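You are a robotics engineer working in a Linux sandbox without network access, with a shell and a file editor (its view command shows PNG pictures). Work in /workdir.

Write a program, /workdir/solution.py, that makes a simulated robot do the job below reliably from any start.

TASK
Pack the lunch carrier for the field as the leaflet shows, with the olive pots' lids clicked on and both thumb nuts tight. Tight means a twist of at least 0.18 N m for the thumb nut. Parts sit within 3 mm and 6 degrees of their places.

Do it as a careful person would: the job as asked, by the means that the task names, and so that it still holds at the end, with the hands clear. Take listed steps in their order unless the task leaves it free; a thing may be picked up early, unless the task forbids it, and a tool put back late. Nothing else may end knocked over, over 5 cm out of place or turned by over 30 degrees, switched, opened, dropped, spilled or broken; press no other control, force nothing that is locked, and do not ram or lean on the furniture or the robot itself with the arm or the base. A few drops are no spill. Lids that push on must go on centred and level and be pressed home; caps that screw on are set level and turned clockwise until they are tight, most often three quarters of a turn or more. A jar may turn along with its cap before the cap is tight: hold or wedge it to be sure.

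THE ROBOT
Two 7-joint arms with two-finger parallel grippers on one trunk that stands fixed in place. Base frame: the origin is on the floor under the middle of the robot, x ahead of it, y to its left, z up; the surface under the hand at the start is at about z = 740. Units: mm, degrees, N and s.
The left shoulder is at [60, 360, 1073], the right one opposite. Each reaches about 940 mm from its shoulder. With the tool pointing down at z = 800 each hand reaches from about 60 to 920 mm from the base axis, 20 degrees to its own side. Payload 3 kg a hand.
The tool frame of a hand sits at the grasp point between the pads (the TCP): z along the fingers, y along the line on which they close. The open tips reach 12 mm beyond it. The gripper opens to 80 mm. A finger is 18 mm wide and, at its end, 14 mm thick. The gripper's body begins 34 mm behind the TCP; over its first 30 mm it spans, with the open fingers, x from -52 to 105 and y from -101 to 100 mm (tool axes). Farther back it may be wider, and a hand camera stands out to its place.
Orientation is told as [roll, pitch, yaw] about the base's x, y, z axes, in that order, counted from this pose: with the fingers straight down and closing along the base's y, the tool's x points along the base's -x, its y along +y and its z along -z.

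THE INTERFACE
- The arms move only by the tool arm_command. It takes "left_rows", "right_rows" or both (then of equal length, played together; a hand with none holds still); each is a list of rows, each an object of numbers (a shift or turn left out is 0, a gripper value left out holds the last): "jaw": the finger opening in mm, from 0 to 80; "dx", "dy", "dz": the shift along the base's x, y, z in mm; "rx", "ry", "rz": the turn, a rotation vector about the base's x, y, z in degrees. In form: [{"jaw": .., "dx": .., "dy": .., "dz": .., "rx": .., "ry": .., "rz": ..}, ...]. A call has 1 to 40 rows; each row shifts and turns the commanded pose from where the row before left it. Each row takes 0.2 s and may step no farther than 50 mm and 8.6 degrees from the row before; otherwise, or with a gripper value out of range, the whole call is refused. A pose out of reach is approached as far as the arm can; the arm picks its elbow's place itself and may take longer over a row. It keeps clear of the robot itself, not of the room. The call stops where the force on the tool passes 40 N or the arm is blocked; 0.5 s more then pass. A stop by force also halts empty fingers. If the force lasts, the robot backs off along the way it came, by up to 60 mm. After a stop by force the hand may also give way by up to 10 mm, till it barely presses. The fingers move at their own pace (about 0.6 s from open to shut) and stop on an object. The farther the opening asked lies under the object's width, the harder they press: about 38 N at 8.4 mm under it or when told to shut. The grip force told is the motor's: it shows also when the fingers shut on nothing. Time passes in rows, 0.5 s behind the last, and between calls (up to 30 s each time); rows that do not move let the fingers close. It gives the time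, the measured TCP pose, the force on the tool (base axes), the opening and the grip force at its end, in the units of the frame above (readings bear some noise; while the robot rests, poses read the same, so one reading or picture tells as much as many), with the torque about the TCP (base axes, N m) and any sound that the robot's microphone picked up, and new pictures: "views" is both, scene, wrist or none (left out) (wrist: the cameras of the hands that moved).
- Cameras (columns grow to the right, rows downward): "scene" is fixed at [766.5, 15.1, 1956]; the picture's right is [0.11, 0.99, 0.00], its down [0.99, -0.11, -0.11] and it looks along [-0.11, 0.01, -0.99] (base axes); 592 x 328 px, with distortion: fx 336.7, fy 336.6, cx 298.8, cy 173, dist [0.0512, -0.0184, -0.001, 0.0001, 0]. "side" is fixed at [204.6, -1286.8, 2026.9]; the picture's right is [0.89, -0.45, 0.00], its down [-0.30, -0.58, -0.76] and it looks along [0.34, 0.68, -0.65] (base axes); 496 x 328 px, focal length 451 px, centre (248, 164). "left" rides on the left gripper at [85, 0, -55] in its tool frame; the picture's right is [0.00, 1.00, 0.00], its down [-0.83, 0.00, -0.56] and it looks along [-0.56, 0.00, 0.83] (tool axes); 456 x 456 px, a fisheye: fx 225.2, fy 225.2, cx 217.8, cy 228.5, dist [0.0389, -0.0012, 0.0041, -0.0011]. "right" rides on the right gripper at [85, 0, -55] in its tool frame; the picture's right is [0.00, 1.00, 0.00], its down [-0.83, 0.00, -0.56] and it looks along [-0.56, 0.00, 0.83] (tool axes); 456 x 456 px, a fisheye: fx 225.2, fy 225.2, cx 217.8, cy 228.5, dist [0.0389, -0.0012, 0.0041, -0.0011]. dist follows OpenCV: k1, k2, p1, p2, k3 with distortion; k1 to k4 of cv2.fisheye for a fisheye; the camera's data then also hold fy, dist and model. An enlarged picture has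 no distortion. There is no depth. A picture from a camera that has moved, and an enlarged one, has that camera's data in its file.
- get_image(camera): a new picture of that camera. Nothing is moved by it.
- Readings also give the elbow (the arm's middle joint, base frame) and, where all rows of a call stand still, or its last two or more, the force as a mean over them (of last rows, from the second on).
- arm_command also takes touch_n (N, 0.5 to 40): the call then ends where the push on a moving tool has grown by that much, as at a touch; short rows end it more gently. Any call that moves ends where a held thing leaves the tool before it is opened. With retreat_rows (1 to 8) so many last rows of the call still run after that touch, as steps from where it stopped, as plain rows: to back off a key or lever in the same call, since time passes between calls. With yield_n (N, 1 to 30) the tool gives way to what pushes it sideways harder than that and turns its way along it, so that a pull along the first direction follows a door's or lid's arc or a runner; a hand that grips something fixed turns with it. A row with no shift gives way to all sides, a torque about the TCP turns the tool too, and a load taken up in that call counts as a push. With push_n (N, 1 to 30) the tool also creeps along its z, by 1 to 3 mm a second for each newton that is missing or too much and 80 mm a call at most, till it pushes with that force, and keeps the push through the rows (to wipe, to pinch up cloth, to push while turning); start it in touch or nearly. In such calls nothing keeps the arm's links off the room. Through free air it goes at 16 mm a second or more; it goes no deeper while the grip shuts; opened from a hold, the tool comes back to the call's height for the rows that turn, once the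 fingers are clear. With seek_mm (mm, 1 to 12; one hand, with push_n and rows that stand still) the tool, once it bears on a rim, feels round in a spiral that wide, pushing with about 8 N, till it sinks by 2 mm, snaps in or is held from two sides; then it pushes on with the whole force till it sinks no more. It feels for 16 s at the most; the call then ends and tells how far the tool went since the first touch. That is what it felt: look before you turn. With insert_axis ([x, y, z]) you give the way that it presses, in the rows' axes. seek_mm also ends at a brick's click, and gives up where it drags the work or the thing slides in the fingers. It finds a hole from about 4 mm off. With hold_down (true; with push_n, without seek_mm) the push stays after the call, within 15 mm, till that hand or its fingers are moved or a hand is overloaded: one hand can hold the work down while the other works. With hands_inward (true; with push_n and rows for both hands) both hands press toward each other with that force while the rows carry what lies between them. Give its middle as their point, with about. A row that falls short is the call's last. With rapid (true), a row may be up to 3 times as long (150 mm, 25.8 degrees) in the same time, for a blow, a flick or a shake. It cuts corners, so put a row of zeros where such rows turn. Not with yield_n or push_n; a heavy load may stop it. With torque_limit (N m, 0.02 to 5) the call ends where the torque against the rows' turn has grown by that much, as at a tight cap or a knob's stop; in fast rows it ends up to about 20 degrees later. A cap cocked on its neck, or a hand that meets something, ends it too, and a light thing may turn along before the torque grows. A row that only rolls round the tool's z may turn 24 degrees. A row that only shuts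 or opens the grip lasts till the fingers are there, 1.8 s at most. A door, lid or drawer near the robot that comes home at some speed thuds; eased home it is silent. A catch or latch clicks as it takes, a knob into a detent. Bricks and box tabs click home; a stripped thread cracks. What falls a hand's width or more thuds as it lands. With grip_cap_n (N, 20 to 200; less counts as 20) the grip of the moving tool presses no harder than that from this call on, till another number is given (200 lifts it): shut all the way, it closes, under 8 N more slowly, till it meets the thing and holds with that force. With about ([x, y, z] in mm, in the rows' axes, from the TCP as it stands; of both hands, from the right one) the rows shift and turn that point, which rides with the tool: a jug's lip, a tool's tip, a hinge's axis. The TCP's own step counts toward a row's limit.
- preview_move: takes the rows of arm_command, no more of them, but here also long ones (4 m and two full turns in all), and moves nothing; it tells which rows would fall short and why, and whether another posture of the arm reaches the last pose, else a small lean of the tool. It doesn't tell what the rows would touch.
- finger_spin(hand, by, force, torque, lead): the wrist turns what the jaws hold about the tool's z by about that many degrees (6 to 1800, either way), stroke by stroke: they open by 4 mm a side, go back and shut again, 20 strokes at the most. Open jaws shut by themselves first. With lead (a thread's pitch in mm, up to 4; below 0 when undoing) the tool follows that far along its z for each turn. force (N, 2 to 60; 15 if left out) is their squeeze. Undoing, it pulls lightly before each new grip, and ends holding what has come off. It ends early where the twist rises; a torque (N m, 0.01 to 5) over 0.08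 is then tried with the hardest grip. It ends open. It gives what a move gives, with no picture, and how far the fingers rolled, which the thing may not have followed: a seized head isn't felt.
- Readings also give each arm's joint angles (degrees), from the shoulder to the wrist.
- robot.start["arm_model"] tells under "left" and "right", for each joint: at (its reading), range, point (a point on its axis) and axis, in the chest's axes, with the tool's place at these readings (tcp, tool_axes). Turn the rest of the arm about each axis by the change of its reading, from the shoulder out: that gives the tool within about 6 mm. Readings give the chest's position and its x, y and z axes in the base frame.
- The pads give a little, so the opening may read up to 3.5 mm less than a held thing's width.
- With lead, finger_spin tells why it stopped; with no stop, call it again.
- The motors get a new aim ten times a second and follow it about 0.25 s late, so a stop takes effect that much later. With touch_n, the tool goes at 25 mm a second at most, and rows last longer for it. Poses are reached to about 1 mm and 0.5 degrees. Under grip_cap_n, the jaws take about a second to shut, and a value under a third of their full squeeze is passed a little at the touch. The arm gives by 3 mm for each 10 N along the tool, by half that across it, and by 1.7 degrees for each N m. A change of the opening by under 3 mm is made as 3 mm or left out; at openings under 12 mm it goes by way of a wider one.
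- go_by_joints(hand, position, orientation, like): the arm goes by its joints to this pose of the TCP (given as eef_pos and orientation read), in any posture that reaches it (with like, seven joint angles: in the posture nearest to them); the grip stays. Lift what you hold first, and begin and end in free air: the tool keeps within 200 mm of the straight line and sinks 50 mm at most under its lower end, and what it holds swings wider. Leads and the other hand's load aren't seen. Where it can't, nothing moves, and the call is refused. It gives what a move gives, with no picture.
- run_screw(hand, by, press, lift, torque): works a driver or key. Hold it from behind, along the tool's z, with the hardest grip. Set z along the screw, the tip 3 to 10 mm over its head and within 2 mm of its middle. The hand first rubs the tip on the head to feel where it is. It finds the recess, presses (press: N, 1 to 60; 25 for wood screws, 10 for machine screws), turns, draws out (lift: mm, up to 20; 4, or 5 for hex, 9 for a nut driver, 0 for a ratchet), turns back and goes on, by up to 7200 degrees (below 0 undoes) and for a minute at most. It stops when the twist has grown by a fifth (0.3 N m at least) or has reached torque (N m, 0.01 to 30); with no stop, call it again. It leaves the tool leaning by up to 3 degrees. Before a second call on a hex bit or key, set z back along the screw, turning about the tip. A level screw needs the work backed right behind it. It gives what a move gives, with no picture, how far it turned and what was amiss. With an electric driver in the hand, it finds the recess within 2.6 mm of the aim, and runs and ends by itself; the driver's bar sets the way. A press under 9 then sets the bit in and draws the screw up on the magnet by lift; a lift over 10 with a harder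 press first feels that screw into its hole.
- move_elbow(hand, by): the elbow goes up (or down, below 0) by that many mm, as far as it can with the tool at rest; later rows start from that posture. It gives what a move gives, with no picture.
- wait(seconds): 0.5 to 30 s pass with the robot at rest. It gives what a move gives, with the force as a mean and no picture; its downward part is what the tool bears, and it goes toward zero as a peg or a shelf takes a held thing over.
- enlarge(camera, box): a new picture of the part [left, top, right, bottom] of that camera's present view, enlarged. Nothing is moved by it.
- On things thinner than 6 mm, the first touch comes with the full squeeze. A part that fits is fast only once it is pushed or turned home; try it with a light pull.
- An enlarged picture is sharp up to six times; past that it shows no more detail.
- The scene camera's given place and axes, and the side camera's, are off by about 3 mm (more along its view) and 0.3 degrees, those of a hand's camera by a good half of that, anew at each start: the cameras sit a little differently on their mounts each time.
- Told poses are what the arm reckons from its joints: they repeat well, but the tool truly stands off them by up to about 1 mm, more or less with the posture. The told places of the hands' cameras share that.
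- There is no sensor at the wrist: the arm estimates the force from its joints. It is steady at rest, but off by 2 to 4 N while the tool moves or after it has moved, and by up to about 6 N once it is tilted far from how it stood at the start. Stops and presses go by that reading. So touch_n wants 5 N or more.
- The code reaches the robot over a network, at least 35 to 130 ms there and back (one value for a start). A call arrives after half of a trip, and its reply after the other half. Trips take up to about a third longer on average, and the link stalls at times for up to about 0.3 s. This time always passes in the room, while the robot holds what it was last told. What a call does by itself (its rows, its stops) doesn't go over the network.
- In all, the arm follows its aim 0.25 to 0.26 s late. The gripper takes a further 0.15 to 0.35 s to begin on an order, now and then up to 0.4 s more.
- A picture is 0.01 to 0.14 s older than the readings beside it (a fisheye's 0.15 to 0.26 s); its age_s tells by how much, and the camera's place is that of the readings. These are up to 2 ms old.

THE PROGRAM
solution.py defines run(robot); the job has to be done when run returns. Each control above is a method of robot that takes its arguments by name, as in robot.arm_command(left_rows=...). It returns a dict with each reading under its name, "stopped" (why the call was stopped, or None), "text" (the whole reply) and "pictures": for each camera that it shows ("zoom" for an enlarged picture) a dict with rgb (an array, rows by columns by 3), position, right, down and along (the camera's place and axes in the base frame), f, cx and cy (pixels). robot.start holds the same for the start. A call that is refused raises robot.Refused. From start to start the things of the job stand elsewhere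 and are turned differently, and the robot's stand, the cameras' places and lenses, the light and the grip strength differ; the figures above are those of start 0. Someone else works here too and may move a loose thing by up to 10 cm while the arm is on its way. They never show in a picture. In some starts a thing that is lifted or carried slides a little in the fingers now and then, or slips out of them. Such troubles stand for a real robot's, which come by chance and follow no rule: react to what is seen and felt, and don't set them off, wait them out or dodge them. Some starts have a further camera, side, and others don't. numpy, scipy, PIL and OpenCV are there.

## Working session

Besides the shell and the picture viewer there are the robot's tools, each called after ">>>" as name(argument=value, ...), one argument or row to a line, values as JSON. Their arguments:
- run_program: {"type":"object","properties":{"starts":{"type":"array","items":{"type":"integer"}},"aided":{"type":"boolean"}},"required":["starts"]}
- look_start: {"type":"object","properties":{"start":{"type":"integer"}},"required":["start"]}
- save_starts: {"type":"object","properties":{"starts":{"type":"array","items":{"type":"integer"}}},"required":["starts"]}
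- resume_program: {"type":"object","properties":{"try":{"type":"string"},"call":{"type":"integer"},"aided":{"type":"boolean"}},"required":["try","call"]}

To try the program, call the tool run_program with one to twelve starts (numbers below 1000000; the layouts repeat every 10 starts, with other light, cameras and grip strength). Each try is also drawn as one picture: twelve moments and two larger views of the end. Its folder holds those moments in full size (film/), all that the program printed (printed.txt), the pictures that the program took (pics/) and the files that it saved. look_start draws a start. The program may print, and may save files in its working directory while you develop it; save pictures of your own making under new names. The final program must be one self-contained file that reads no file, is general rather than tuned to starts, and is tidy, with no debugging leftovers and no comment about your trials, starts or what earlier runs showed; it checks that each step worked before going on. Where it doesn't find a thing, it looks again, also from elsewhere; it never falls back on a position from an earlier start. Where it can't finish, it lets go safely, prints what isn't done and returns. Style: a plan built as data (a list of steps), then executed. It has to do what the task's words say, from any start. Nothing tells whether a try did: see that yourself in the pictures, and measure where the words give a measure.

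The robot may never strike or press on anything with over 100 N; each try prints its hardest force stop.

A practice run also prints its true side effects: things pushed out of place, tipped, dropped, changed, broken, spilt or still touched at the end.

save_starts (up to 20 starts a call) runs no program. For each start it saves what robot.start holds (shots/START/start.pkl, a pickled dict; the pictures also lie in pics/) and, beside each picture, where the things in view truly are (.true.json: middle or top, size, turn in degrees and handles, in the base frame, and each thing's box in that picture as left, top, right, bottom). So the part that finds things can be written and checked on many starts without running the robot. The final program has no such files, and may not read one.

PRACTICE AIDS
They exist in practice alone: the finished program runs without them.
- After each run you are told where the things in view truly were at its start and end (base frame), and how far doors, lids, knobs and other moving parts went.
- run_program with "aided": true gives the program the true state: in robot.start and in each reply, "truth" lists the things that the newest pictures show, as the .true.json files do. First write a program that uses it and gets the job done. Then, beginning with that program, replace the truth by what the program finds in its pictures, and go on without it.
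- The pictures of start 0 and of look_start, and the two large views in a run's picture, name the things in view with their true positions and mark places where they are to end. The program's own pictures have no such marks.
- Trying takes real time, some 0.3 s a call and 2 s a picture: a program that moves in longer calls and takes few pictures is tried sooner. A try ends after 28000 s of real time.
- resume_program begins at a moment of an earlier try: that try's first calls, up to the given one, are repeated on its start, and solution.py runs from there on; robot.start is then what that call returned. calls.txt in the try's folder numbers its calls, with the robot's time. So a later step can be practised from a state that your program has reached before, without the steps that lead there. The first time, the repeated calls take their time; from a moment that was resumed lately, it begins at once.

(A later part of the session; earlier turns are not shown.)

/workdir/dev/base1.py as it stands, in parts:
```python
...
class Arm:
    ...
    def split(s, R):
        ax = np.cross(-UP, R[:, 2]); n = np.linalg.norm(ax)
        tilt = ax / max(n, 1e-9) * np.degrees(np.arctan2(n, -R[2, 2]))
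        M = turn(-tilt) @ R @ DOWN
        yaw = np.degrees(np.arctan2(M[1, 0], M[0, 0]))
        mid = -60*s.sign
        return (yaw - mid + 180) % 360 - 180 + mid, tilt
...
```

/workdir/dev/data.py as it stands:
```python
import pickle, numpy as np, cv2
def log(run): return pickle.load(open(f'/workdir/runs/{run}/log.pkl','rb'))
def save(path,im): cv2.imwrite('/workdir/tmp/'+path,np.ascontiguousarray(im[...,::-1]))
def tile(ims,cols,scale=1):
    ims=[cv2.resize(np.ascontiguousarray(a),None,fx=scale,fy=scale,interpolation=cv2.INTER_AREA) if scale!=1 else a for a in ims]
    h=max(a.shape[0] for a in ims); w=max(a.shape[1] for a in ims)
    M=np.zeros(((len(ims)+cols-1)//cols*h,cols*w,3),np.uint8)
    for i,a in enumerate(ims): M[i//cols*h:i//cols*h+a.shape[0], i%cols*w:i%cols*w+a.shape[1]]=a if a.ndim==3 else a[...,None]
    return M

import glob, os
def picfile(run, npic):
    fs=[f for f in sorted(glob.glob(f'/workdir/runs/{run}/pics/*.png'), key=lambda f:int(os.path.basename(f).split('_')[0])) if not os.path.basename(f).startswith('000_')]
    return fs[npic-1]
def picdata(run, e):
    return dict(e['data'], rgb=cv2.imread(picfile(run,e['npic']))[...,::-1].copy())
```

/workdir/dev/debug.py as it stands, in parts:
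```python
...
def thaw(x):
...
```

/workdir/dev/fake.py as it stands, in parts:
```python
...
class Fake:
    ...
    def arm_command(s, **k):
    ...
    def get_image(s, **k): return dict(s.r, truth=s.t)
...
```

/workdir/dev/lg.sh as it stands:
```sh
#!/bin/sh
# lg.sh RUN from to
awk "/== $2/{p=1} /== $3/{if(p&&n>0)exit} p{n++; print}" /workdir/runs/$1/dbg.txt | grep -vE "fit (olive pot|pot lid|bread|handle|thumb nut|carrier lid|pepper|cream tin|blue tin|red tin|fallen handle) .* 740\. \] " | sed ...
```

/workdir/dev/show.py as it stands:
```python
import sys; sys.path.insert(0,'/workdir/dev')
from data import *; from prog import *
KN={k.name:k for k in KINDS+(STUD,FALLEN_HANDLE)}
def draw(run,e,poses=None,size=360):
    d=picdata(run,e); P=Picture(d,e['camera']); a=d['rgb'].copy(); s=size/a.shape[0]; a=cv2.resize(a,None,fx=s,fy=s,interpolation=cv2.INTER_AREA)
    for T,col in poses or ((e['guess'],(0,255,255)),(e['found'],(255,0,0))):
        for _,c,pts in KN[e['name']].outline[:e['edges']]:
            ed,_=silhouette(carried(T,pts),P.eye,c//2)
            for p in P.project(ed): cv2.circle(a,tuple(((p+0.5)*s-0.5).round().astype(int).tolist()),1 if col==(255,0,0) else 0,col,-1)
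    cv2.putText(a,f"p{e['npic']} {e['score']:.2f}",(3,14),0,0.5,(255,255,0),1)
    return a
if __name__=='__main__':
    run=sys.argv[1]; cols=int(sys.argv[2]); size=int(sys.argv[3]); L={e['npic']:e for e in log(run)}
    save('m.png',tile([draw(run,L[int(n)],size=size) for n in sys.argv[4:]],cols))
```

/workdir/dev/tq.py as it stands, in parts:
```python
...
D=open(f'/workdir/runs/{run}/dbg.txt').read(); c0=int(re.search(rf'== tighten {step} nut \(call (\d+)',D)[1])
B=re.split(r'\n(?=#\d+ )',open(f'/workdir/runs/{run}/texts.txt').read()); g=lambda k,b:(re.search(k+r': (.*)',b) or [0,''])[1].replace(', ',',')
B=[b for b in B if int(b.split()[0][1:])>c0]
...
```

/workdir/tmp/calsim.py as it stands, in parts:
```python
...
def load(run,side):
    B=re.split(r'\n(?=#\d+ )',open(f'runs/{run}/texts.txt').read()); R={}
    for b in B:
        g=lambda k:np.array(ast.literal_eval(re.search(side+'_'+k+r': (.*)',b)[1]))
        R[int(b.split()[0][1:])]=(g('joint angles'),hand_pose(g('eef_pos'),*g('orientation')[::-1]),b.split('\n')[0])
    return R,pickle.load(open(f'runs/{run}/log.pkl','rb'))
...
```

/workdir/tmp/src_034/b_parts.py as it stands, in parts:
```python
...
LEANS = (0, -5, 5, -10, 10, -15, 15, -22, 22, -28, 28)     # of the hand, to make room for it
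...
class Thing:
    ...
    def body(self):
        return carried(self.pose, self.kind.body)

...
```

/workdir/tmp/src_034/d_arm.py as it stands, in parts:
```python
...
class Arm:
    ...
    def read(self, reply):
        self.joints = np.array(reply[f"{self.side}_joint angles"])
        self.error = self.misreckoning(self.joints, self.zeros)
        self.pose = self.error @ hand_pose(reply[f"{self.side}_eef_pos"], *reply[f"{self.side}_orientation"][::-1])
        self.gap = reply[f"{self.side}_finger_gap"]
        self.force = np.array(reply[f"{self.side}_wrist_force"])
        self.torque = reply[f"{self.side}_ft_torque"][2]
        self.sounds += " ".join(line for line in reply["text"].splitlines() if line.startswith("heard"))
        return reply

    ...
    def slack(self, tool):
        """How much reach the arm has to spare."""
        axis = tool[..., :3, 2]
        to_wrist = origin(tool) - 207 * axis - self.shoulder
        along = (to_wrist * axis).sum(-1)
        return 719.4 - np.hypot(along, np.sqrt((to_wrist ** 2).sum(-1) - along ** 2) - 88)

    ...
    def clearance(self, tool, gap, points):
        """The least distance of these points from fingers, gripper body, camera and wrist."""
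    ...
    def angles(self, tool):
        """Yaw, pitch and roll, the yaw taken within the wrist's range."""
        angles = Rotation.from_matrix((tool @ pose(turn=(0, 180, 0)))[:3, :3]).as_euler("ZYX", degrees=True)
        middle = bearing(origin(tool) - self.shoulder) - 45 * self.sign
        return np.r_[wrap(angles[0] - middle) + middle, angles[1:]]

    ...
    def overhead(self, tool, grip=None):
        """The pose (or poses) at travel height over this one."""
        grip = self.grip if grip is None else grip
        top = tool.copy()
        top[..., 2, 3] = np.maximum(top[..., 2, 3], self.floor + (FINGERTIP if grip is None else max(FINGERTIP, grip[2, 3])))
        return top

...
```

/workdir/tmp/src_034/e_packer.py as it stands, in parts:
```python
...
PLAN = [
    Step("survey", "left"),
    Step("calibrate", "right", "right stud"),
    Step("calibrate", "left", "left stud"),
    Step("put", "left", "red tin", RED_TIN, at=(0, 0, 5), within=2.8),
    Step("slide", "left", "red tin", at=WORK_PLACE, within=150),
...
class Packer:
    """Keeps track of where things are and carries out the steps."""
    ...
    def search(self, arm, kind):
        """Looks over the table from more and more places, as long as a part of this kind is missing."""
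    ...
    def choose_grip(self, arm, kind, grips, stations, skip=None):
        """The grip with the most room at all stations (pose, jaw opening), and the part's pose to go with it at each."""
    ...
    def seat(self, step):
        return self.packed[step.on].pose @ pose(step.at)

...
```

```bash
cd /workdir && dev/lg.sh 034_start24 "put left pot " "put right pot " 130 | head -24; dev/lg.sh 034_start52 "slide red" "put blue" 130 | grep -E "==|stud|lowered|^put|red tin" | head -50; python3 dev/show.py 034_start52 4 300 98 103 106 110
```

```text
== put left pot (call 377)
 #379 p102 fit blue tin 0.86 at [763.6 0.8 795. ] yaw -89.2 d [ 0.26 -0.24]
 grip olive pot [([101.0, -10.0, -0.0], 1.9), ([85.0, -10.0, 0.0], 34.1)]
 carry olive pot cpu 0.1 17 17 17 17 126 207 207 207 207 136 136 136
 stop: 10 d): the held thing left the tool; the commanded pose is now [[728.0, -104.4, 968.7]] [[-0.6, 0.0, 0.4]]
 heard: thud
put left pot: the olive pot has left the fingers
 #415 p115 fit bread 0.66 at [625. -75. 740.] yaw 0.0 d [ 2.96 -8.11]
 #430 p121 fit thumb nut 0.78 at [ 659. -352. 740.] yaw 0.0 d [-1.88 -1.17]
 #434 p123 pair olive pot 0.14 at [731.7 49.6 788.2] yaw -89.2 d [ -8.42 9.32 -13.84]
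 #434 p123 pair olive pot 0.18 at [715.2 47.2 770.3] yaw -89.2 d [-6.31 -7.26 -9.7 ]
 #434 p123 pair olive pot 0.39 at [762.9 37.4 821.3] yaw -89.2 d [ 4.19 0.33 19.35]
 #434 p123 pair olive pot 0.41 at [763.2 -16.1 823.2] yaw -89.2 d [-2.38 -0.09 21.25]
 #438 p125 pair olive pot 0.30 at [762.1 -12.9 826. ] yaw -91.4 d [ 2.7 1.17 1.89 -6. 15.1 ]
 #438 p125 pair olive pot 0.32 at [756. -17.4 827. ] yaw -90.3 d [ 1.9 -3.35 1.2 -7.3 -5.88]
 #438 p125 pair olive pot 0.33 at [755.5 -21. 825.2] yaw -88.7 d [ 1.36 0.67 -1.53 -2.26 -6.5 ]
 #440 p126 fit blue tin 0.87 at [763.4 1.5 795. ] yaw -89.2 d [-0.76 -0.14]
 grip olive pot [([101.0, -10.0, -0.0], 1.9), ([90.0, -10.0, 0.0], 44.6)]
 carry olive pot cpu 0.1 40 40 40 40 50 60 60 60 60 77 126 126 136 136 136 136
 stop: 12 touch [[764.8, 28.9, 834.2]] [[-0.8, 1.0, -0.2]]
 lowered: left 0.2 side [0.4 0.8] F [-0.8 1. -0.2] gap 46.8
 #460 p130 fit blue tin 0.86 at [763.8 1.7 795. ] yaw -89.2 d [-0.13 0.4 ]
 #462 p131 fit olive pot 0.91 at [763.8 34.1 802. ] yaw -89.2 d [-0.91 0.39]
== slide red tin (call 88)
 #90 p33 fit red tin 0.55 at [810.5 19.4 745. ] yaw -90.0 d [0.06 0.2 ]
 grip red tin [([-113.0, -0.0, 0.0], 14.4)]
 #103 p34 fit stud 0.55 at [760.5 80. 740. ] yaw -90.0 d [-1. 0.57]
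 #105 p35 fit stud 0.52 at [763.3 -78.1 740. ] yaw -90.0 d [-0.93 3.25]
== put far right pepper (call 105)
 #107 p36 fit red tin 0.55 at [761.3 1.1 745. ] yaw -89.0 d [-0.93 -1.13]
 lowered: left 0.3 side [0.6 0.1] F [ 0.4 -0.6 2.3] gap 37.8
 #131 p40 fit red tin 0.53 at [761.2 0.9 745. ] yaw -89.0 d [ 0.2 -0.07]
== put far left pepper (call 133)
 #135 p42 fit red tin 0.53 at [761. 0.8 745. ] yaw -89.0 d [ 0.12 -0.22]
 lowered: left 0.2 side [-0.4 -0.1] F [0.7 0. 1.3] gap 37.8
 #158 p46 fit red tin 0.53 at [761.3 1. 745. ] yaw -89.0 d [-0.19 0.36]
== put near right pepper (call 160)
 #162 p48 fit red tin 0.54 at [761.2 1. 745. ] yaw -89.0 d [-0.07 -0.15]
 lowered: left 0.0 side [ 0.7 -0.2] F [ 1.2 -0.6 1.7] gap 37.8
 #186 p52 fit red tin 0.63 at [761.8 1.4 745. ] yaw -89.0 d [-0.36 0.65]
== put near left pepper (call 188)
 #190 p54 fit red tin 0.64 at [761.8 1.6 745. ] yaw -89.0 d [-0.16 0.01]
 lowered: left 5.8 side [ 0.5 -0.5] F [ 1. -1.3 2.6] gap 37.4
 lowered: left 1.3 side [0. 0.2] F [ 0.9 -0.7 1.6] gap 37.4
 lowered: left 1.3 side [-0.6 0.2] F [ 0.5 -0.9 0.8] gap 37.4
 #229 p60 fit red tin 0.10 at [752.5 -2.7 745. ] yaw -89.0 d [ 4.16 -9.43]
 #231 p61 fit stud 0.27 at [752.6 79.6 740. ] yaw -89.0 d [ 0.25 -7.92]
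 #234 p63 fit stud 0.19 at [757.8 -78.5 740. ] yaw -89.0 d [ 0.41 -5.48]
 #237 p65 fit red tin 0.42 at [737.5 12.8 745. ] yaw -89.0 d [-11.65 -24.11]
 #239 p66 fit red tin 0.46 at [737.3 13.4 745. ] yaw -89.0 d [-0.59 -0.18]
 #241 p67 fit stud 0.54 at [730.8 89.2 740. ] yaw -82.0 d [2.46 4.06]
 #243 p68 fit stud 0.43 at [739.6 -68.5 740. ] yaw -82.0 d [ 1.81 -9.18]
 #245 p69 fit red tin 0.55 at [734.6 10.8 745. ] yaw -86.8 d [ 0.11 -0.57]
 #249 p71 fit stud 0.52 at [730.6 89.1 740. ] yaw -86.8 d [ 0.05 -0.26]
 #251 p72 fit stud 0.53 at [739.6 -68.3 740. ] yaw -86.8 d [-0.23 -0.01]
 lowered: left -0.2 side [ 1.31 -0.2 ] F [ 0.2 -0.6 1.5] gap 37.4
 #273 p74 fit red tin 0.53 at [734.4 10.6 745. ] yaw -86.7 d [ 0.25 -0.06]
```

View /workdir/tmp/m.png

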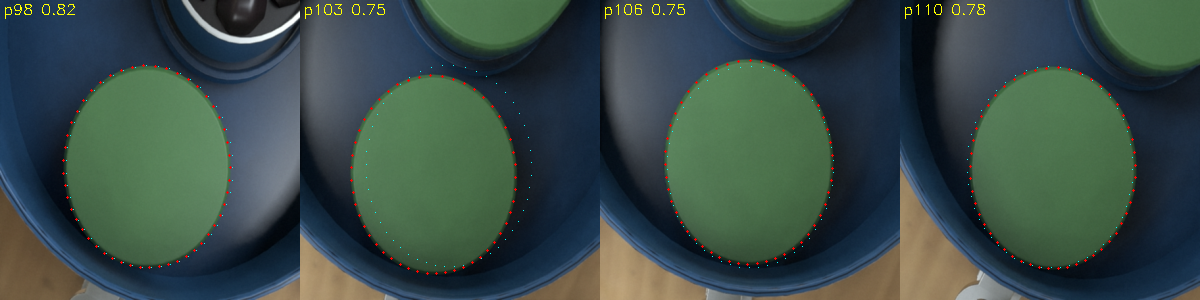

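```bash
cd /workdir && head -9 tmp/t_carry.py | head -7 > tmp/base.py; cat > tmp/t_room.py <<'E'
exec(open('/workdir/tmp/base.py').read())
Packer.choose_grip=M._choose
def state(run,name):
    snap=[s for s in pickle.load(open(f'/workdir/runs/{run}/snaps.pkl','rb')) if s['step']==name][0]; step=PLAN[snap['index']]
    p=Packer(R); vars(p).update(thaw(snap['state']))
    for s,a in p.arms.items(): vars(a).update(thaw(snap['arms'][s]))
    return p,p.arms[step.hand],step
if __name__=='__main__':
  for run,name in (('034_start52','put right pot'),('034_start52',"put right pot's lid"),('034_start51',"put left pot's lid"),('034_start65',"put right pot")):
    p,arm,step=state(run,name); kind=step.kind; print(run,name)
    for (c,g),(pitch,off) in zip(kind.grips,itertools.product(LEANS,(0,-4,4))):
        if pitch not in (0,-5,-10,-15,-22,10): continue
        gap=max(kind.jaws[2:])-2
        try: _,seat=p.choose_grip(arm,kind,[(0,g)],[(p.seat(step),gap)])
        except Trouble: continue
        r={n:round(float(arm.clearance(seat@g,gap,t.body())),1) for n,t in p.packed.items()}
        if min(r.values())-c>-0.8: print('  ',pitch,off,round(c,1),arm.angles(seat@g).round()[0],{n:v for n,v in r.items() if v<8},round(arm.slack(arm.overhead(seat@g,g))))
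E
python3 tmp/t_room.py; grep -h "grip olive\|grip pot lid.*), (" runs/034_start6*/dbg.txt | sed 's/), (.*//' | sort | uniq -c | cut -c1-70 | paste - - | head -16
```

```text
034_start52 put right pot
   -10 0 0.5 -77.0 {'left stud': 0.9, 'right stud': 0.0, 'blue tin': -0.2} 31
   -10 4 1.1 -77.0 {'left stud': 0.9, 'right stud': 3.0, 'blue tin': 1.8} 30
   -15 0 0.9 -77.0 {'left stud': 0.9, 'right stud': 5.4, 'blue tin': 0.9} 26
   -15 4 1.5 -72.0 {'blue tin': 1.1} 30
034_start52 put right pot's lid
   -10 4 1.1 -77.0 {'left stud': 1.0, 'right stud': 2.4, 'blue tin': 1.6, 'right pot': 4.5} 33
   -15 0 0.9 -77.0 {'left stud': 1.0, 'right stud': 3.0, 'blue tin': 0.1, 'right pot': 4.5} 29
   -15 4 1.5 -77.0 {'left stud': 1.0, 'right stud': 7.0, 'blue tin': 2.5, 'right pot': 4.5} 28
034_start51 put left pot's lid
   -10 0 0.5 101.0 {'left stud': -0.3, 'right stud': 1.3, 'blue tin': 0.6, 'left pot': 4.5} 7
   -10 4 1.1 101.0 {'left stud': 3.7, 'right stud': 1.3, 'blue tin': 2.8, 'left pot': 4.5} 8
   -15 0 0.9 101.0 {'left stud': 4.3, 'right stud': 1.3, 'blue tin': 1.4, 'left pot': 4.5} 12
   -15 4 1.5 81.0 {'right stud': 2.2, 'blue tin': 2.2, 'left pot': 4.5} 32
   -22 0 2.1 101.0 {'right stud': 1.3, 'blue tin': 1.6, 'left pot': 4.5} 19
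   -22 4 2.7 81.0 {'right stud': 2.2, 'blue tin': 2.4, 'left pot': 4.5} 46
034_start65 put right pot
   -10 0 0.5 -76.0 {'left stud': 1.6, 'right stud': 0.1, 'blue tin': -0.2} 10
   -10 4 1.1 -76.0 {'left stud': 1.6, 'right stud': 3.6, 'blue tin': 1.8} 9
   -15 0 0.9 -76.0 {'left stud': 1.6, 'right stud': 5.9, 'blue tin': 0.9} 6
   -15 4 1.5 -76.0 {'left stud': 1.6, 'blue tin': 3.1} 5
      1   grip olive pot [([-72.0, -15.0, 0.0], 1.1	      2   grip olive pot [([-75.0, -15.0, 0.0], 1.1
      1   grip olive pot [([-76.0, -10.0, 0.0], 1.4	      1   grip olive pot [([-76.0, -10.0, 0.0], 1.5
      1   grip olive pot [([-76.0, -10.0, 0.0], 1.8	      1   grip olive pot [([-76.0, -15.0, 0.0], 1.1
      1   grip olive pot [([-78.0, -10.0, 0.0], 1.5	      1   grip olive pot [([102.0, -10.0, -0.0], 1.7
      1   grip olive pot [([103.0, -10.0, -0.0], 1.9	      1   grip olive pot [([103.0, -15.0, 0.0], 2.4
      1   grip olive pot [([104.0, -10.0, 0.0], 1.9	      1   grip olive pot [([80.0, -10.0, 0.0], 1.6
      1   grip olive pot [([84.0, -10.0, 0.0], 1.7	      1   grip olive pot [([84.0, -10.0, 0.0], 1.9
      1   grip olive pot [([99.0, -10.0, 0.0], 1.9	      1   grip pot lid [([-71.0, -15.0, 0.0], 2.1
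      1   grip pot lid [([-72.0, -15.0, 0.0], 1.5	      1   grip pot lid [([-75.0, -15.0, 0.0], 2.1
      1   grip pot lid [([-76.0, -10.0, -0.0], 1.7	      1   grip pot lid [([-76.0, -10.0, 0.0], 1.3
      1   grip pot lid [([-76.0, -15.0, 0.0], 1.0	      1   grip pot lid [([-78.0, -15.0, 0.0], 0.8
      1   grip pot lid [([100.0, -10.0, 0.0], 1.6	      1   grip pot lid [([102.0, -10.0, -0.0], 1.6
      1   grip pot lid [([103.0, -15.0, 0.0], 2.6	      1   grip pot lid [([104.0, -15.0, 0.0], 2.1
      1   grip pot lid [([84.0, -10.0, 0.0], 1.7	      1   grip pot lid [([84.0, -10.0, 0.0], 1.8
      1   grip pot lid [([99.0, -15.0, -0.0], 2.7	
```

```bash
cd /workdir && cat > dev/tx.py <<'E'
"""tx.py RUN side from to"""
import re,sys
run,h,a,b=sys.argv[1:5]
for x in re.split(r'\n(?=#\d+ )',open(f'/workdir/runs/{run}/texts.txt').read()):
    n=int(x.split()[0][1:]); g=lambda k:(re.search(h+'_'+k+r': (.*)',x) or [0,''])[1]
    if int(a)<=n<=int(b):
        c=re.sub(r"'[dr][xyz]': -?0(\.0)?[,}] ?|'|_rows|arm_command|[{}]","",x.split('\n')[0]).replace(h+': ','')
        print(c[:70],'|',g('eef_pos'),g('wrist_force'),g('finger_gap'),'STOP' if 'stopped' in x else '')
E
python3 dev/tx.py 034_start52 right 414 424; python3 dev/tx.py 034_start52 left 200 228
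```

```text
#414  (22, dx: 151.1, dy: 251.0, dz: 109.5, rx: 0.1, ry: -0.4, rz: 18. | [737.9, -17.6, 882.7] [0.4, -0.2, 1.4] 54.4 
#415  (6, dx: -0.9, dy: 1.2, dz: -17.6, rx: -0.3, ry: 0.1, rz: 0.1, No | [736.8, -16.6, 865.5] [-1.5, -2.5, 3.9] 54.4 
#416  (3, dx: 0.2, dy: 0.3, rx: 0.3, ry: 0.1, rz: 0.2, None) | [737.4, -16.0, 865.4] [-1.8, -2.3, 3.3] 54.4 
#417  (3, dx: -0.4, dy: -0.4, dz: 0.1, rx: -0.3, ry: 0.1, rz: -0.4, No | [736.9, -16.5, 865.4] [-1.3, -1.8, 2.5] 54.4 
#418  (12, dz: -17.4, , None), touch_n: 5 | [736.9, -16.5, 847.4] [-2.1, -1.0, 1.9] 54.4 
#419  (12, dz: -12.0, , None), touch_n: 5 | [737.5, -16.1, 840.1] [-1.7, -0.6, 2.4] 54.4 STOP
#420  (1, dz: 2.0, , None) | [736.3, -16.9, 842.1] [-2.0, -1.1, 1.7] 54.4 
#421  (1, , 59.0) | [737.5, -16.0, 842.0] [-2.0, -0.6, 1.5] 59.4 
#422  (5, dz: 50.0, , None) | [736.9, -16.8, 891.8] [-0.6, -2.3, -0.2] 59.4 
#423  (4, dx: 0.6, dy: 0.8, dz: 67.2, , None) | [737.9, -15.7, 959.4] [-0.2, -2.1, 1.7] 59.4 
#424  (7, dx: 30.2, dy: -85.4, dz: -0.4, rx: 14.2, ry: 4.7, rz: 2.0, N | [767.1, -101.1, 958.4] [-2.8, 0.1, -0.1] 59.4 
#200  (3, dx: 0.2, dy: -0.5, dz: 0.7, ry: 0.1, rz: 0.2, None) | [609.7, 354.1, 773.2] [-0.6, -0.7, 1.6] 54.7 
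#201  (3, dx: 0.1, dy: -0.4, dz: -0.5, ry: 0.1, rz: 0.2, None) | [609.8, 352.4, 772.7] [0.6, -0.4, 0.6] 54.7 
#202  (1, , 30.0), grip_cap_n: 20 | [609.9, 352.4, 772.8] [0.6, -0.6, 0.5] 37.8 
#203  (2, dz: 17.9, , None) | [609.4, 352.5, 790.1] [0.4, -1.2, -1.2] 37.8 
#204  (24, dx: 126.8, dy: -326.3, dz: 119.6, rx: -0.2, ry: -0.1, rz: - | [736.4, 26.3, 910.1] [-0.4, -1.0, 0.3] 37.4 
#205  (23, dx: -0.2, dz: -100.4, rx: 0.1, ry: -0.1, rz: -0.1, None), t | [736.8, 26.4, 809.2] [0.6, -1.6, 1.3] 37.4 
#206  (3, dx: -0.6, dy: -0.1, rx: 0.1, rz: -0.1, None) | [735.6, 26.9, 809.4] [0.5, -1.4, -0.1] 37.4 
#207  (3, dx: 0.6, dy: -0.6, dz: -0.2, rx: -0.3, rz: -0.1, None) | [736.4, 26.2, 809.2] [1.2, -1.0, -0.2] 37.4 
#208  (11, dz: -16.5, , None), touch_n: 5 | [736.5, 25.7, 792.5] [0.1, -0.9, 1.8] 37.4 
#209  (12, dz: -12.0, , None), touch_n: 5 | [736.9, 25.7, 790.5] [1.0, -1.3, 2.6] 37.4 STOP
#210  (1, dz: 8.0, , None) | [736.5, 25.9, 798.3] [0.5, -1.5, -0.9] 37.4 
#212  (3, dx: -10.5, dy: 4.9, rx: 5.1, ry: 4.6, rz: -0.1, None) | [726.3, 30.4, 799.2] [3.9, -2.6, 0.4] 37.4 
#213  (5, dx: -0.3, dy: 0.4, dz: -0.9, rx: 0.4, ry: -0.1, rz: 0.3, Non | [725.5, 31.1, 797.4] [2.0, -2.3, 0.0] 37.4 
#214  (5, dx: 0.5, dy: -0.3, dz: 0.9, rz: -0.2, None) | [726.4, 30.5, 799.0] [0.1, -1.7, -1.2] 37.4 
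#215  (1, dz: -1.3, , None), touch_n: 5 | [726.1, 30.4, 797.4] [-0.7, -0.6, -0.2] 37.4 
#216  (12, dz: -12.0, , None), touch_n: 5 | [726.4, 30.7, 791.0] [0.9, -0.7, 1.6] 37.4 STOP
#217  (1, dz: 8.0, , None) | [726.4, 30.8, 798.8] [0.7, -0.3, -1.3] 37.4 
#219  (5, dx: -15.6, dy: 7.9, rx: 3.6, ry: 3.1, rz: -0.1, None) | [710.9, 38.8, 799.6] [3.2, -1.0, 0.8] 37.4 
#220  (9, dx: -0.1, dy: -0.1, dz: -0.8, rx: 0.1, ry: 0.1, rz: 0.5, Non | [711.0, 38.9, 798.5] [1.2, -0.9, 0.5] 37.4 
#221  (9, dx: -0.2, dy: -0.2, dz: 0.3, rx: 0.1, ry: 0.1, , None) | [710.5, 38.5, 798.6] [3.2, -2.9, 0.1] 37.4 
#222  (2, dz: -1.7, , None), touch_n: 5 | [709.9, 38.9, 796.3] [0.5, -1.2, 0.0] 37.4 
#223  (12, dz: -12.0, , None), touch_n: 5 | [709.9, 38.7, 790.2] [0.5, -0.9, 0.8] 37.4 STOP
#224  (1, dz: 2.0, , None) | [710.0, 39.0, 791.9] [0.0, -0.3, 0.0] 37.4 
#225  (1, , 43.0) | [710.0, 39.0, 791.8] [0.1, -0.6, 0.5] 43.6 
#226  (5, dz: 50.0, , None) | [710.4, 38.8, 841.3] [1.2, -0.1, 0.0] 43.6 
#227  (5, dx: -6.5, dy: 3.2, dz: 116.6, , None) | [703.2, 41.6, 958.9] [0.7, -0.7, -0.1] 43.6 
#228  (14, dx: 16.3, dy: -113.9, dz: 4.3, rx: -20.8, ry: -2.0, rz: -71 | [720.0, -72.5, 963.1] [1.8, 0.6, 0.2] 43.6 
```

```bash
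cd /workdir && sed -n '418,424p' runs/034_start52/calls.txt | cut -c1-150; cat > solution.py <<'E'
def run(robot):
    def show(tag, r):
        t = robot.get_image(camera="right")["truth"]
        t = t["things"] if isinstance(t, dict) else t
        print(tag, r["right_eef_pos"], r["right_wrist_force"], r["right_finger_gap"], [(o["name"][:9], o["centre"], o["tilt"]) for o in t if o["name"] in ("carrier frame", "blue lunch tin") or (o["name"].startswith("olive") and -40 < o["centre"][1] < 0)])
    show("start", robot.start)
    show("up2", robot.arm_command(right_rows=[{"dz": 2.0}]))
    show("open", robot.arm_command(right_rows=[{"jaw": 59.0}]))
    for i in range(4):
        show("up", robot.arm_command(right_rows=[{"dz": 10.0}] * (1 + i // 2)))
    show("up", robot.arm_command(right_rows=[{"dz": 20.0}] * 3))
E
```

```text
418 762.8 s arm_command
419 765.8 s arm_command
420 766.5 s arm_command
421 767.9 s arm_command
422 769.4 s arm_command
423 770.8 s arm_command
424 772.7 s arm_command
```

>>> resume_program(
  try="runs/034_start52",
  call=419,
  aided=true,
)

```text
start 52: the program ran to its end; ended at 773 s after 15 calls; force stops 0; side effects: none; picture: runs/035_start52/film.png
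truly, at the start (base frame, mm): carrier frame middle [810.0, 20.0, 835.0], turned -90.0 degrees; red lunch tin middle [852.0, 233.0, 767.0], turned -81.0 degrees; stuffed pepper middle [609.0, 353.0, 759.0], turned -105.0 degrees; stuffed pepper middle [620.0, 273.0, 759.0], turned -85.0 degrees; stuffed pepper middle [611.0, 205.0, 759.0], turned -53.0 degrees; stuffed pepper middle [591.0, 97.0, 759.0], turned -62.0 degrees; blue lunch tin middle [821.0, -187.0, 767.0], turned -95.0 degrees; olive pot middle [598.0, -140.0, 754.0], turned -92.0 degrees; olive pot middle [667.0, -187.0, 754.0], turned -102.0 degrees; cream lunch tin middle [800.0, 452.0, 767.0], turned 24.0 degrees; sesame bread ring middle [618.0, -17.0, 752.0], turned -77.0 degrees; carrier lid middle [832.0, -388.0, 751.0], turned -102.0 degrees; carrier handle middle [710.0, 165.0, 761.0], turned -95.0 degrees; olive pot lid middle [585.0, -273.0, 745.0], turned -94.0 degrees; olive pot lid middle [667.0, -280.0, 745.0], turned -76.0 degrees; thumb nut middle [614.0, -369.0, 746.0], turned -107.0 degrees
truly, at the end (base frame, mm): carrier frame middle [735.0, 10.0, 835.0], turned -87.0 degrees; red lunch tin middle [735.0, 10.0, 772.0], turned -87.0 degrees; stuffed pepper middle [708.0, 35.0, 771.0], turned -130.0 degrees; stuffed pepper middle [713.0, -16.0, 771.0], turned -101.0 degrees; stuffed pepper middle [762.0, 36.0, 771.0], turned -61.0 degrees; stuffed pepper middle [766.0, -15.0, 771.0], turned -59.0 degrees; blue lunch tin middle [734.0, 9.0, 822.0], turned -87.0 degrees; olive pot middle [733.0, 40.0, 816.0], turned -85.0 degrees; olive pot middle [736.0, -23.0, 816.0], turned -94.0 degrees; cream lunch tin middle [800.0, 452.0, 767.0], turned 24.0 degrees; sesame bread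 ring middle [618.0, -17.0, 752.0], turned -77.0 degrees; carrier lid middle [832.0, -388.0, 751.0], turned -102.0 degrees; carrier handle middle [710.0, 165.0, 761.0], turned -95.0 degrees; olive pot lid middle [737.0, -23.0, 829.0], turned -76.0 degrees; olive pot lid middle [733.0, 40.0, 828.0], turned -27.0 degrees; thumb nut middle [614.0, -369.0, 746.0], turned -107.0 degrees
start [737.6, -16.0, 840.3] [-1.7, -0.6, 2.4] 54.4 [('carrier f', [735.0, 10.0, 835.0], 0), ('blue lunc', [736.0, 10.0, 822.0], 0), ('olive pot', [739.0, -22.0, 816.0], 0), ('olive pot', [739.0, -22.0, 829.0], 0)]
up2 [736.5, -16.7, 842.4] [-1.9, -0.8, 1.4] 54.4 [('carrier f', [735.0, 10.0, 835.0], 0), ('blue lunc', [736.0, 10.0, 822.0], 0), ('olive pot', [738.0, -22.0, 816.0], 0), ('olive pot', [738.0, -22.0, 832.0], 0)]
open [736.8, -16.6, 842.5] [-1.2, 0.2, 1.3] 59.0 [('carrier f', [735.0, 10.0, 835.0], 0), ('blue lunc', [735.0, 9.0, 822.0], 0), ('olive pot', [737.0, -23.0, 816.0], 0), ('olive pot', [737.0, -23.0, 829.0], 0)]
up [736.7, -16.1, 852.1] [-1.6, -0.4, 0.4] 59.0 [('carrier f', [735.0, 10.0, 835.0], 0), ('blue lunc', [734.0, 9.0, 822.0], 0), ('olive pot', [737.0, -23.0, 816.0], 0), ('olive pot', [737.0, -23.0, 829.0], 0)]
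up [736.7, -16.2, 861.7] [-1.3, -0.6, 0.6] 59.4 [('carrier f', [735.0, 10.0, 835.0], 0), ('blue lunc', [734.0, 9.0, 822.0], 0), ('olive pot', [736.0, -23.0, 816.0], 0), ('olive pot', [737.0, -23.0, 829.0], 0)]
up [736.2, -16.2, 881.5] [-0.8, -2.3, 0.6] 59.4 [('carrier f', [735.0, 10.0, 835.0], 0), ('blue lunc', [734.0, 9.0, 822.0], 0), ('olive pot', [736.0, -23.0, 816.0], 0), ('olive pot', [737.0, -23.0, 829.0], 0)]
up [737.1, -17.0, 901.7] [-0.2, -2.4, 1.6] 59.4 [('carrier f', [735.0, 10.0, 835.0], 0), ('blue lunc', [734.0, 9.0, 822.0], 0), ('olive pot', [736.0, -23.0, 816.0], 0), ('olive pot', [737.0, -23.0, 829.0], 0)]
up [736.8, -16.7, 961.7] [-2.8, 0.6, 1.3] 59.4 [('carrier f', [735.0, 10.0, 835.0], 0), ('blue lunc', [734.0, 9.0, 822.0], 0), ('olive pot', [736.0, -23.0, 816.0], 0), ('olive pot', [737.0, -23.0, 829.0], 0)]
```

```bash
cd /workdir && cat > solution.py <<'E'
def run(robot):
    def show(tag, r):
        t = robot.get_image(camera="right")["truth"]
        t = t["things"] if isinstance(t, dict) else t
        print(tag, r["right_eef_pos"], r["right_wrist_force"], r["right_finger_gap"], [(o["name"][:9], o["centre"], o["tilt"]) for o in t if o["name"] in ("carrier frame", "blue lunch tin") or (o["name"].startswith("olive") and -40 < o["centre"][1] < 0)])
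    show("start", robot.start)
    show("up", robot.arm_command(right_rows=[{"dz": 10.0}] * 2))
    show("up", robot.arm_command(right_rows=[{"dz": 20.0}] * 3))
E
```

```text
(no output)
```

>>> resume_program(
  try="runs/034_start52",
  call=422,
  aided=true,
)

```text
start 52: the program ran to its end; ended at 772 s after 5 calls; force stops 0; side effects: none; picture: runs/036_start52/film.png
truly, at the start (base frame, mm): carrier frame middle [810.0, 20.0, 835.0], turned -90.0 degrees; red lunch tin middle [852.0, 233.0, 767.0], turned -81.0 degrees; stuffed pepper middle [609.0, 353.0, 759.0], turned -105.0 degrees; stuffed pepper middle [620.0, 273.0, 759.0], turned -85.0 degrees; stuffed pepper middle [611.0, 205.0, 759.0], turned -53.0 degrees; stuffed pepper middle [591.0, 97.0, 759.0], turned -62.0 degrees; blue lunch tin middle [821.0, -187.0, 767.0], turned -95.0 degrees; olive pot middle [598.0, -140.0, 754.0], turned -92.0 degrees; olive pot middle [667.0, -187.0, 754.0], turned -102.0 degrees; cream lunch tin middle [800.0, 452.0, 767.0], turned 24.0 degrees; sesame bread ring middle [618.0, -17.0, 752.0], turned -77.0 degrees; carrier lid middle [832.0, -388.0, 751.0], turned -102.0 degrees; carrier handle middle [710.0, 165.0, 761.0], turned -95.0 degrees; olive pot lid middle [585.0, -273.0, 745.0], turned -94.0 degrees; olive pot lid middle [667.0, -280.0, 745.0], turned -76.0 degrees; thumb nut middle [614.0, -369.0, 746.0], turned -107.0 degrees
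truly, at the end (base frame, mm): carrier frame middle [732.0, 6.0, 835.0], turned -87.0 degrees; red lunch tin middle [733.0, 7.0, 772.0], turned -87.0 degrees; blue lunch tin middle [731.0, 5.0, 823.0], turned -87.0 degrees; olive pot middle [734.0, -26.0, 818.0], turned -96.0 degrees; cream lunch tin middle [800.0, 452.0, 767.0], turned 24.0 degrees; sesame bread ring middle [617.0, -18.0, 752.0], turned -77.0 degrees; carrier lid middle [832.0, -388.0, 751.0], turned -102.0 degrees; carrier handle middle [710.0, 165.0, 761.0], turned -95.0 degrees; olive pot lid middle [735.0, -25.0, 831.0], turned -77.0 degrees; olive pot lid middle [731.0, 36.0, 828.0], turned -28.0 degrees; thumb nut middle [614.0, -369.0, 746.0], turned -107.0 degrees; thumb nut middle [665.0, -381.0, 746.0], turned -68.0 degrees; lunch carrier leaflet middle [1063.0, -144.0, 873.0], turned -97.0 degrees
start [737.3, -16.7, 891.9] [-0.6, -2.3, -0.2] 59.4 [('carrier f', [732.0, 6.0, 835.0], 0), ('blue lunc', [731.0, 5.0, 823.0], 3), ('olive pot', [734.0, -26.0, 818.0], 3), ('olive pot', [735.0, -25.0, 831.0], 3)]
up [736.7, -16.9, 912.1] [-0.2, -3.2, -0.8] 59.4 [('carrier f', [732.0, 6.0, 835.0], 0), ('blue lunc', [731.0, 5.0, 823.0], 3), ('olive pot', [734.0, -26.0, 818.0], 3), ('olive pot', [735.0, -25.0, 831.0], 3)]
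up [737.0, -16.2, 971.6] [-0.6, -1.9, 1.4] 59.4 [('carrier f', [732.0, 6.0, 835.0], 0), ('blue lunc', [731.0, 5.0, 823.0], 3), ('olive pot', [734.0, -26.0, 818.0], 3), ('olive pot', [735.0, -25.0, 831.0], 3)]
```

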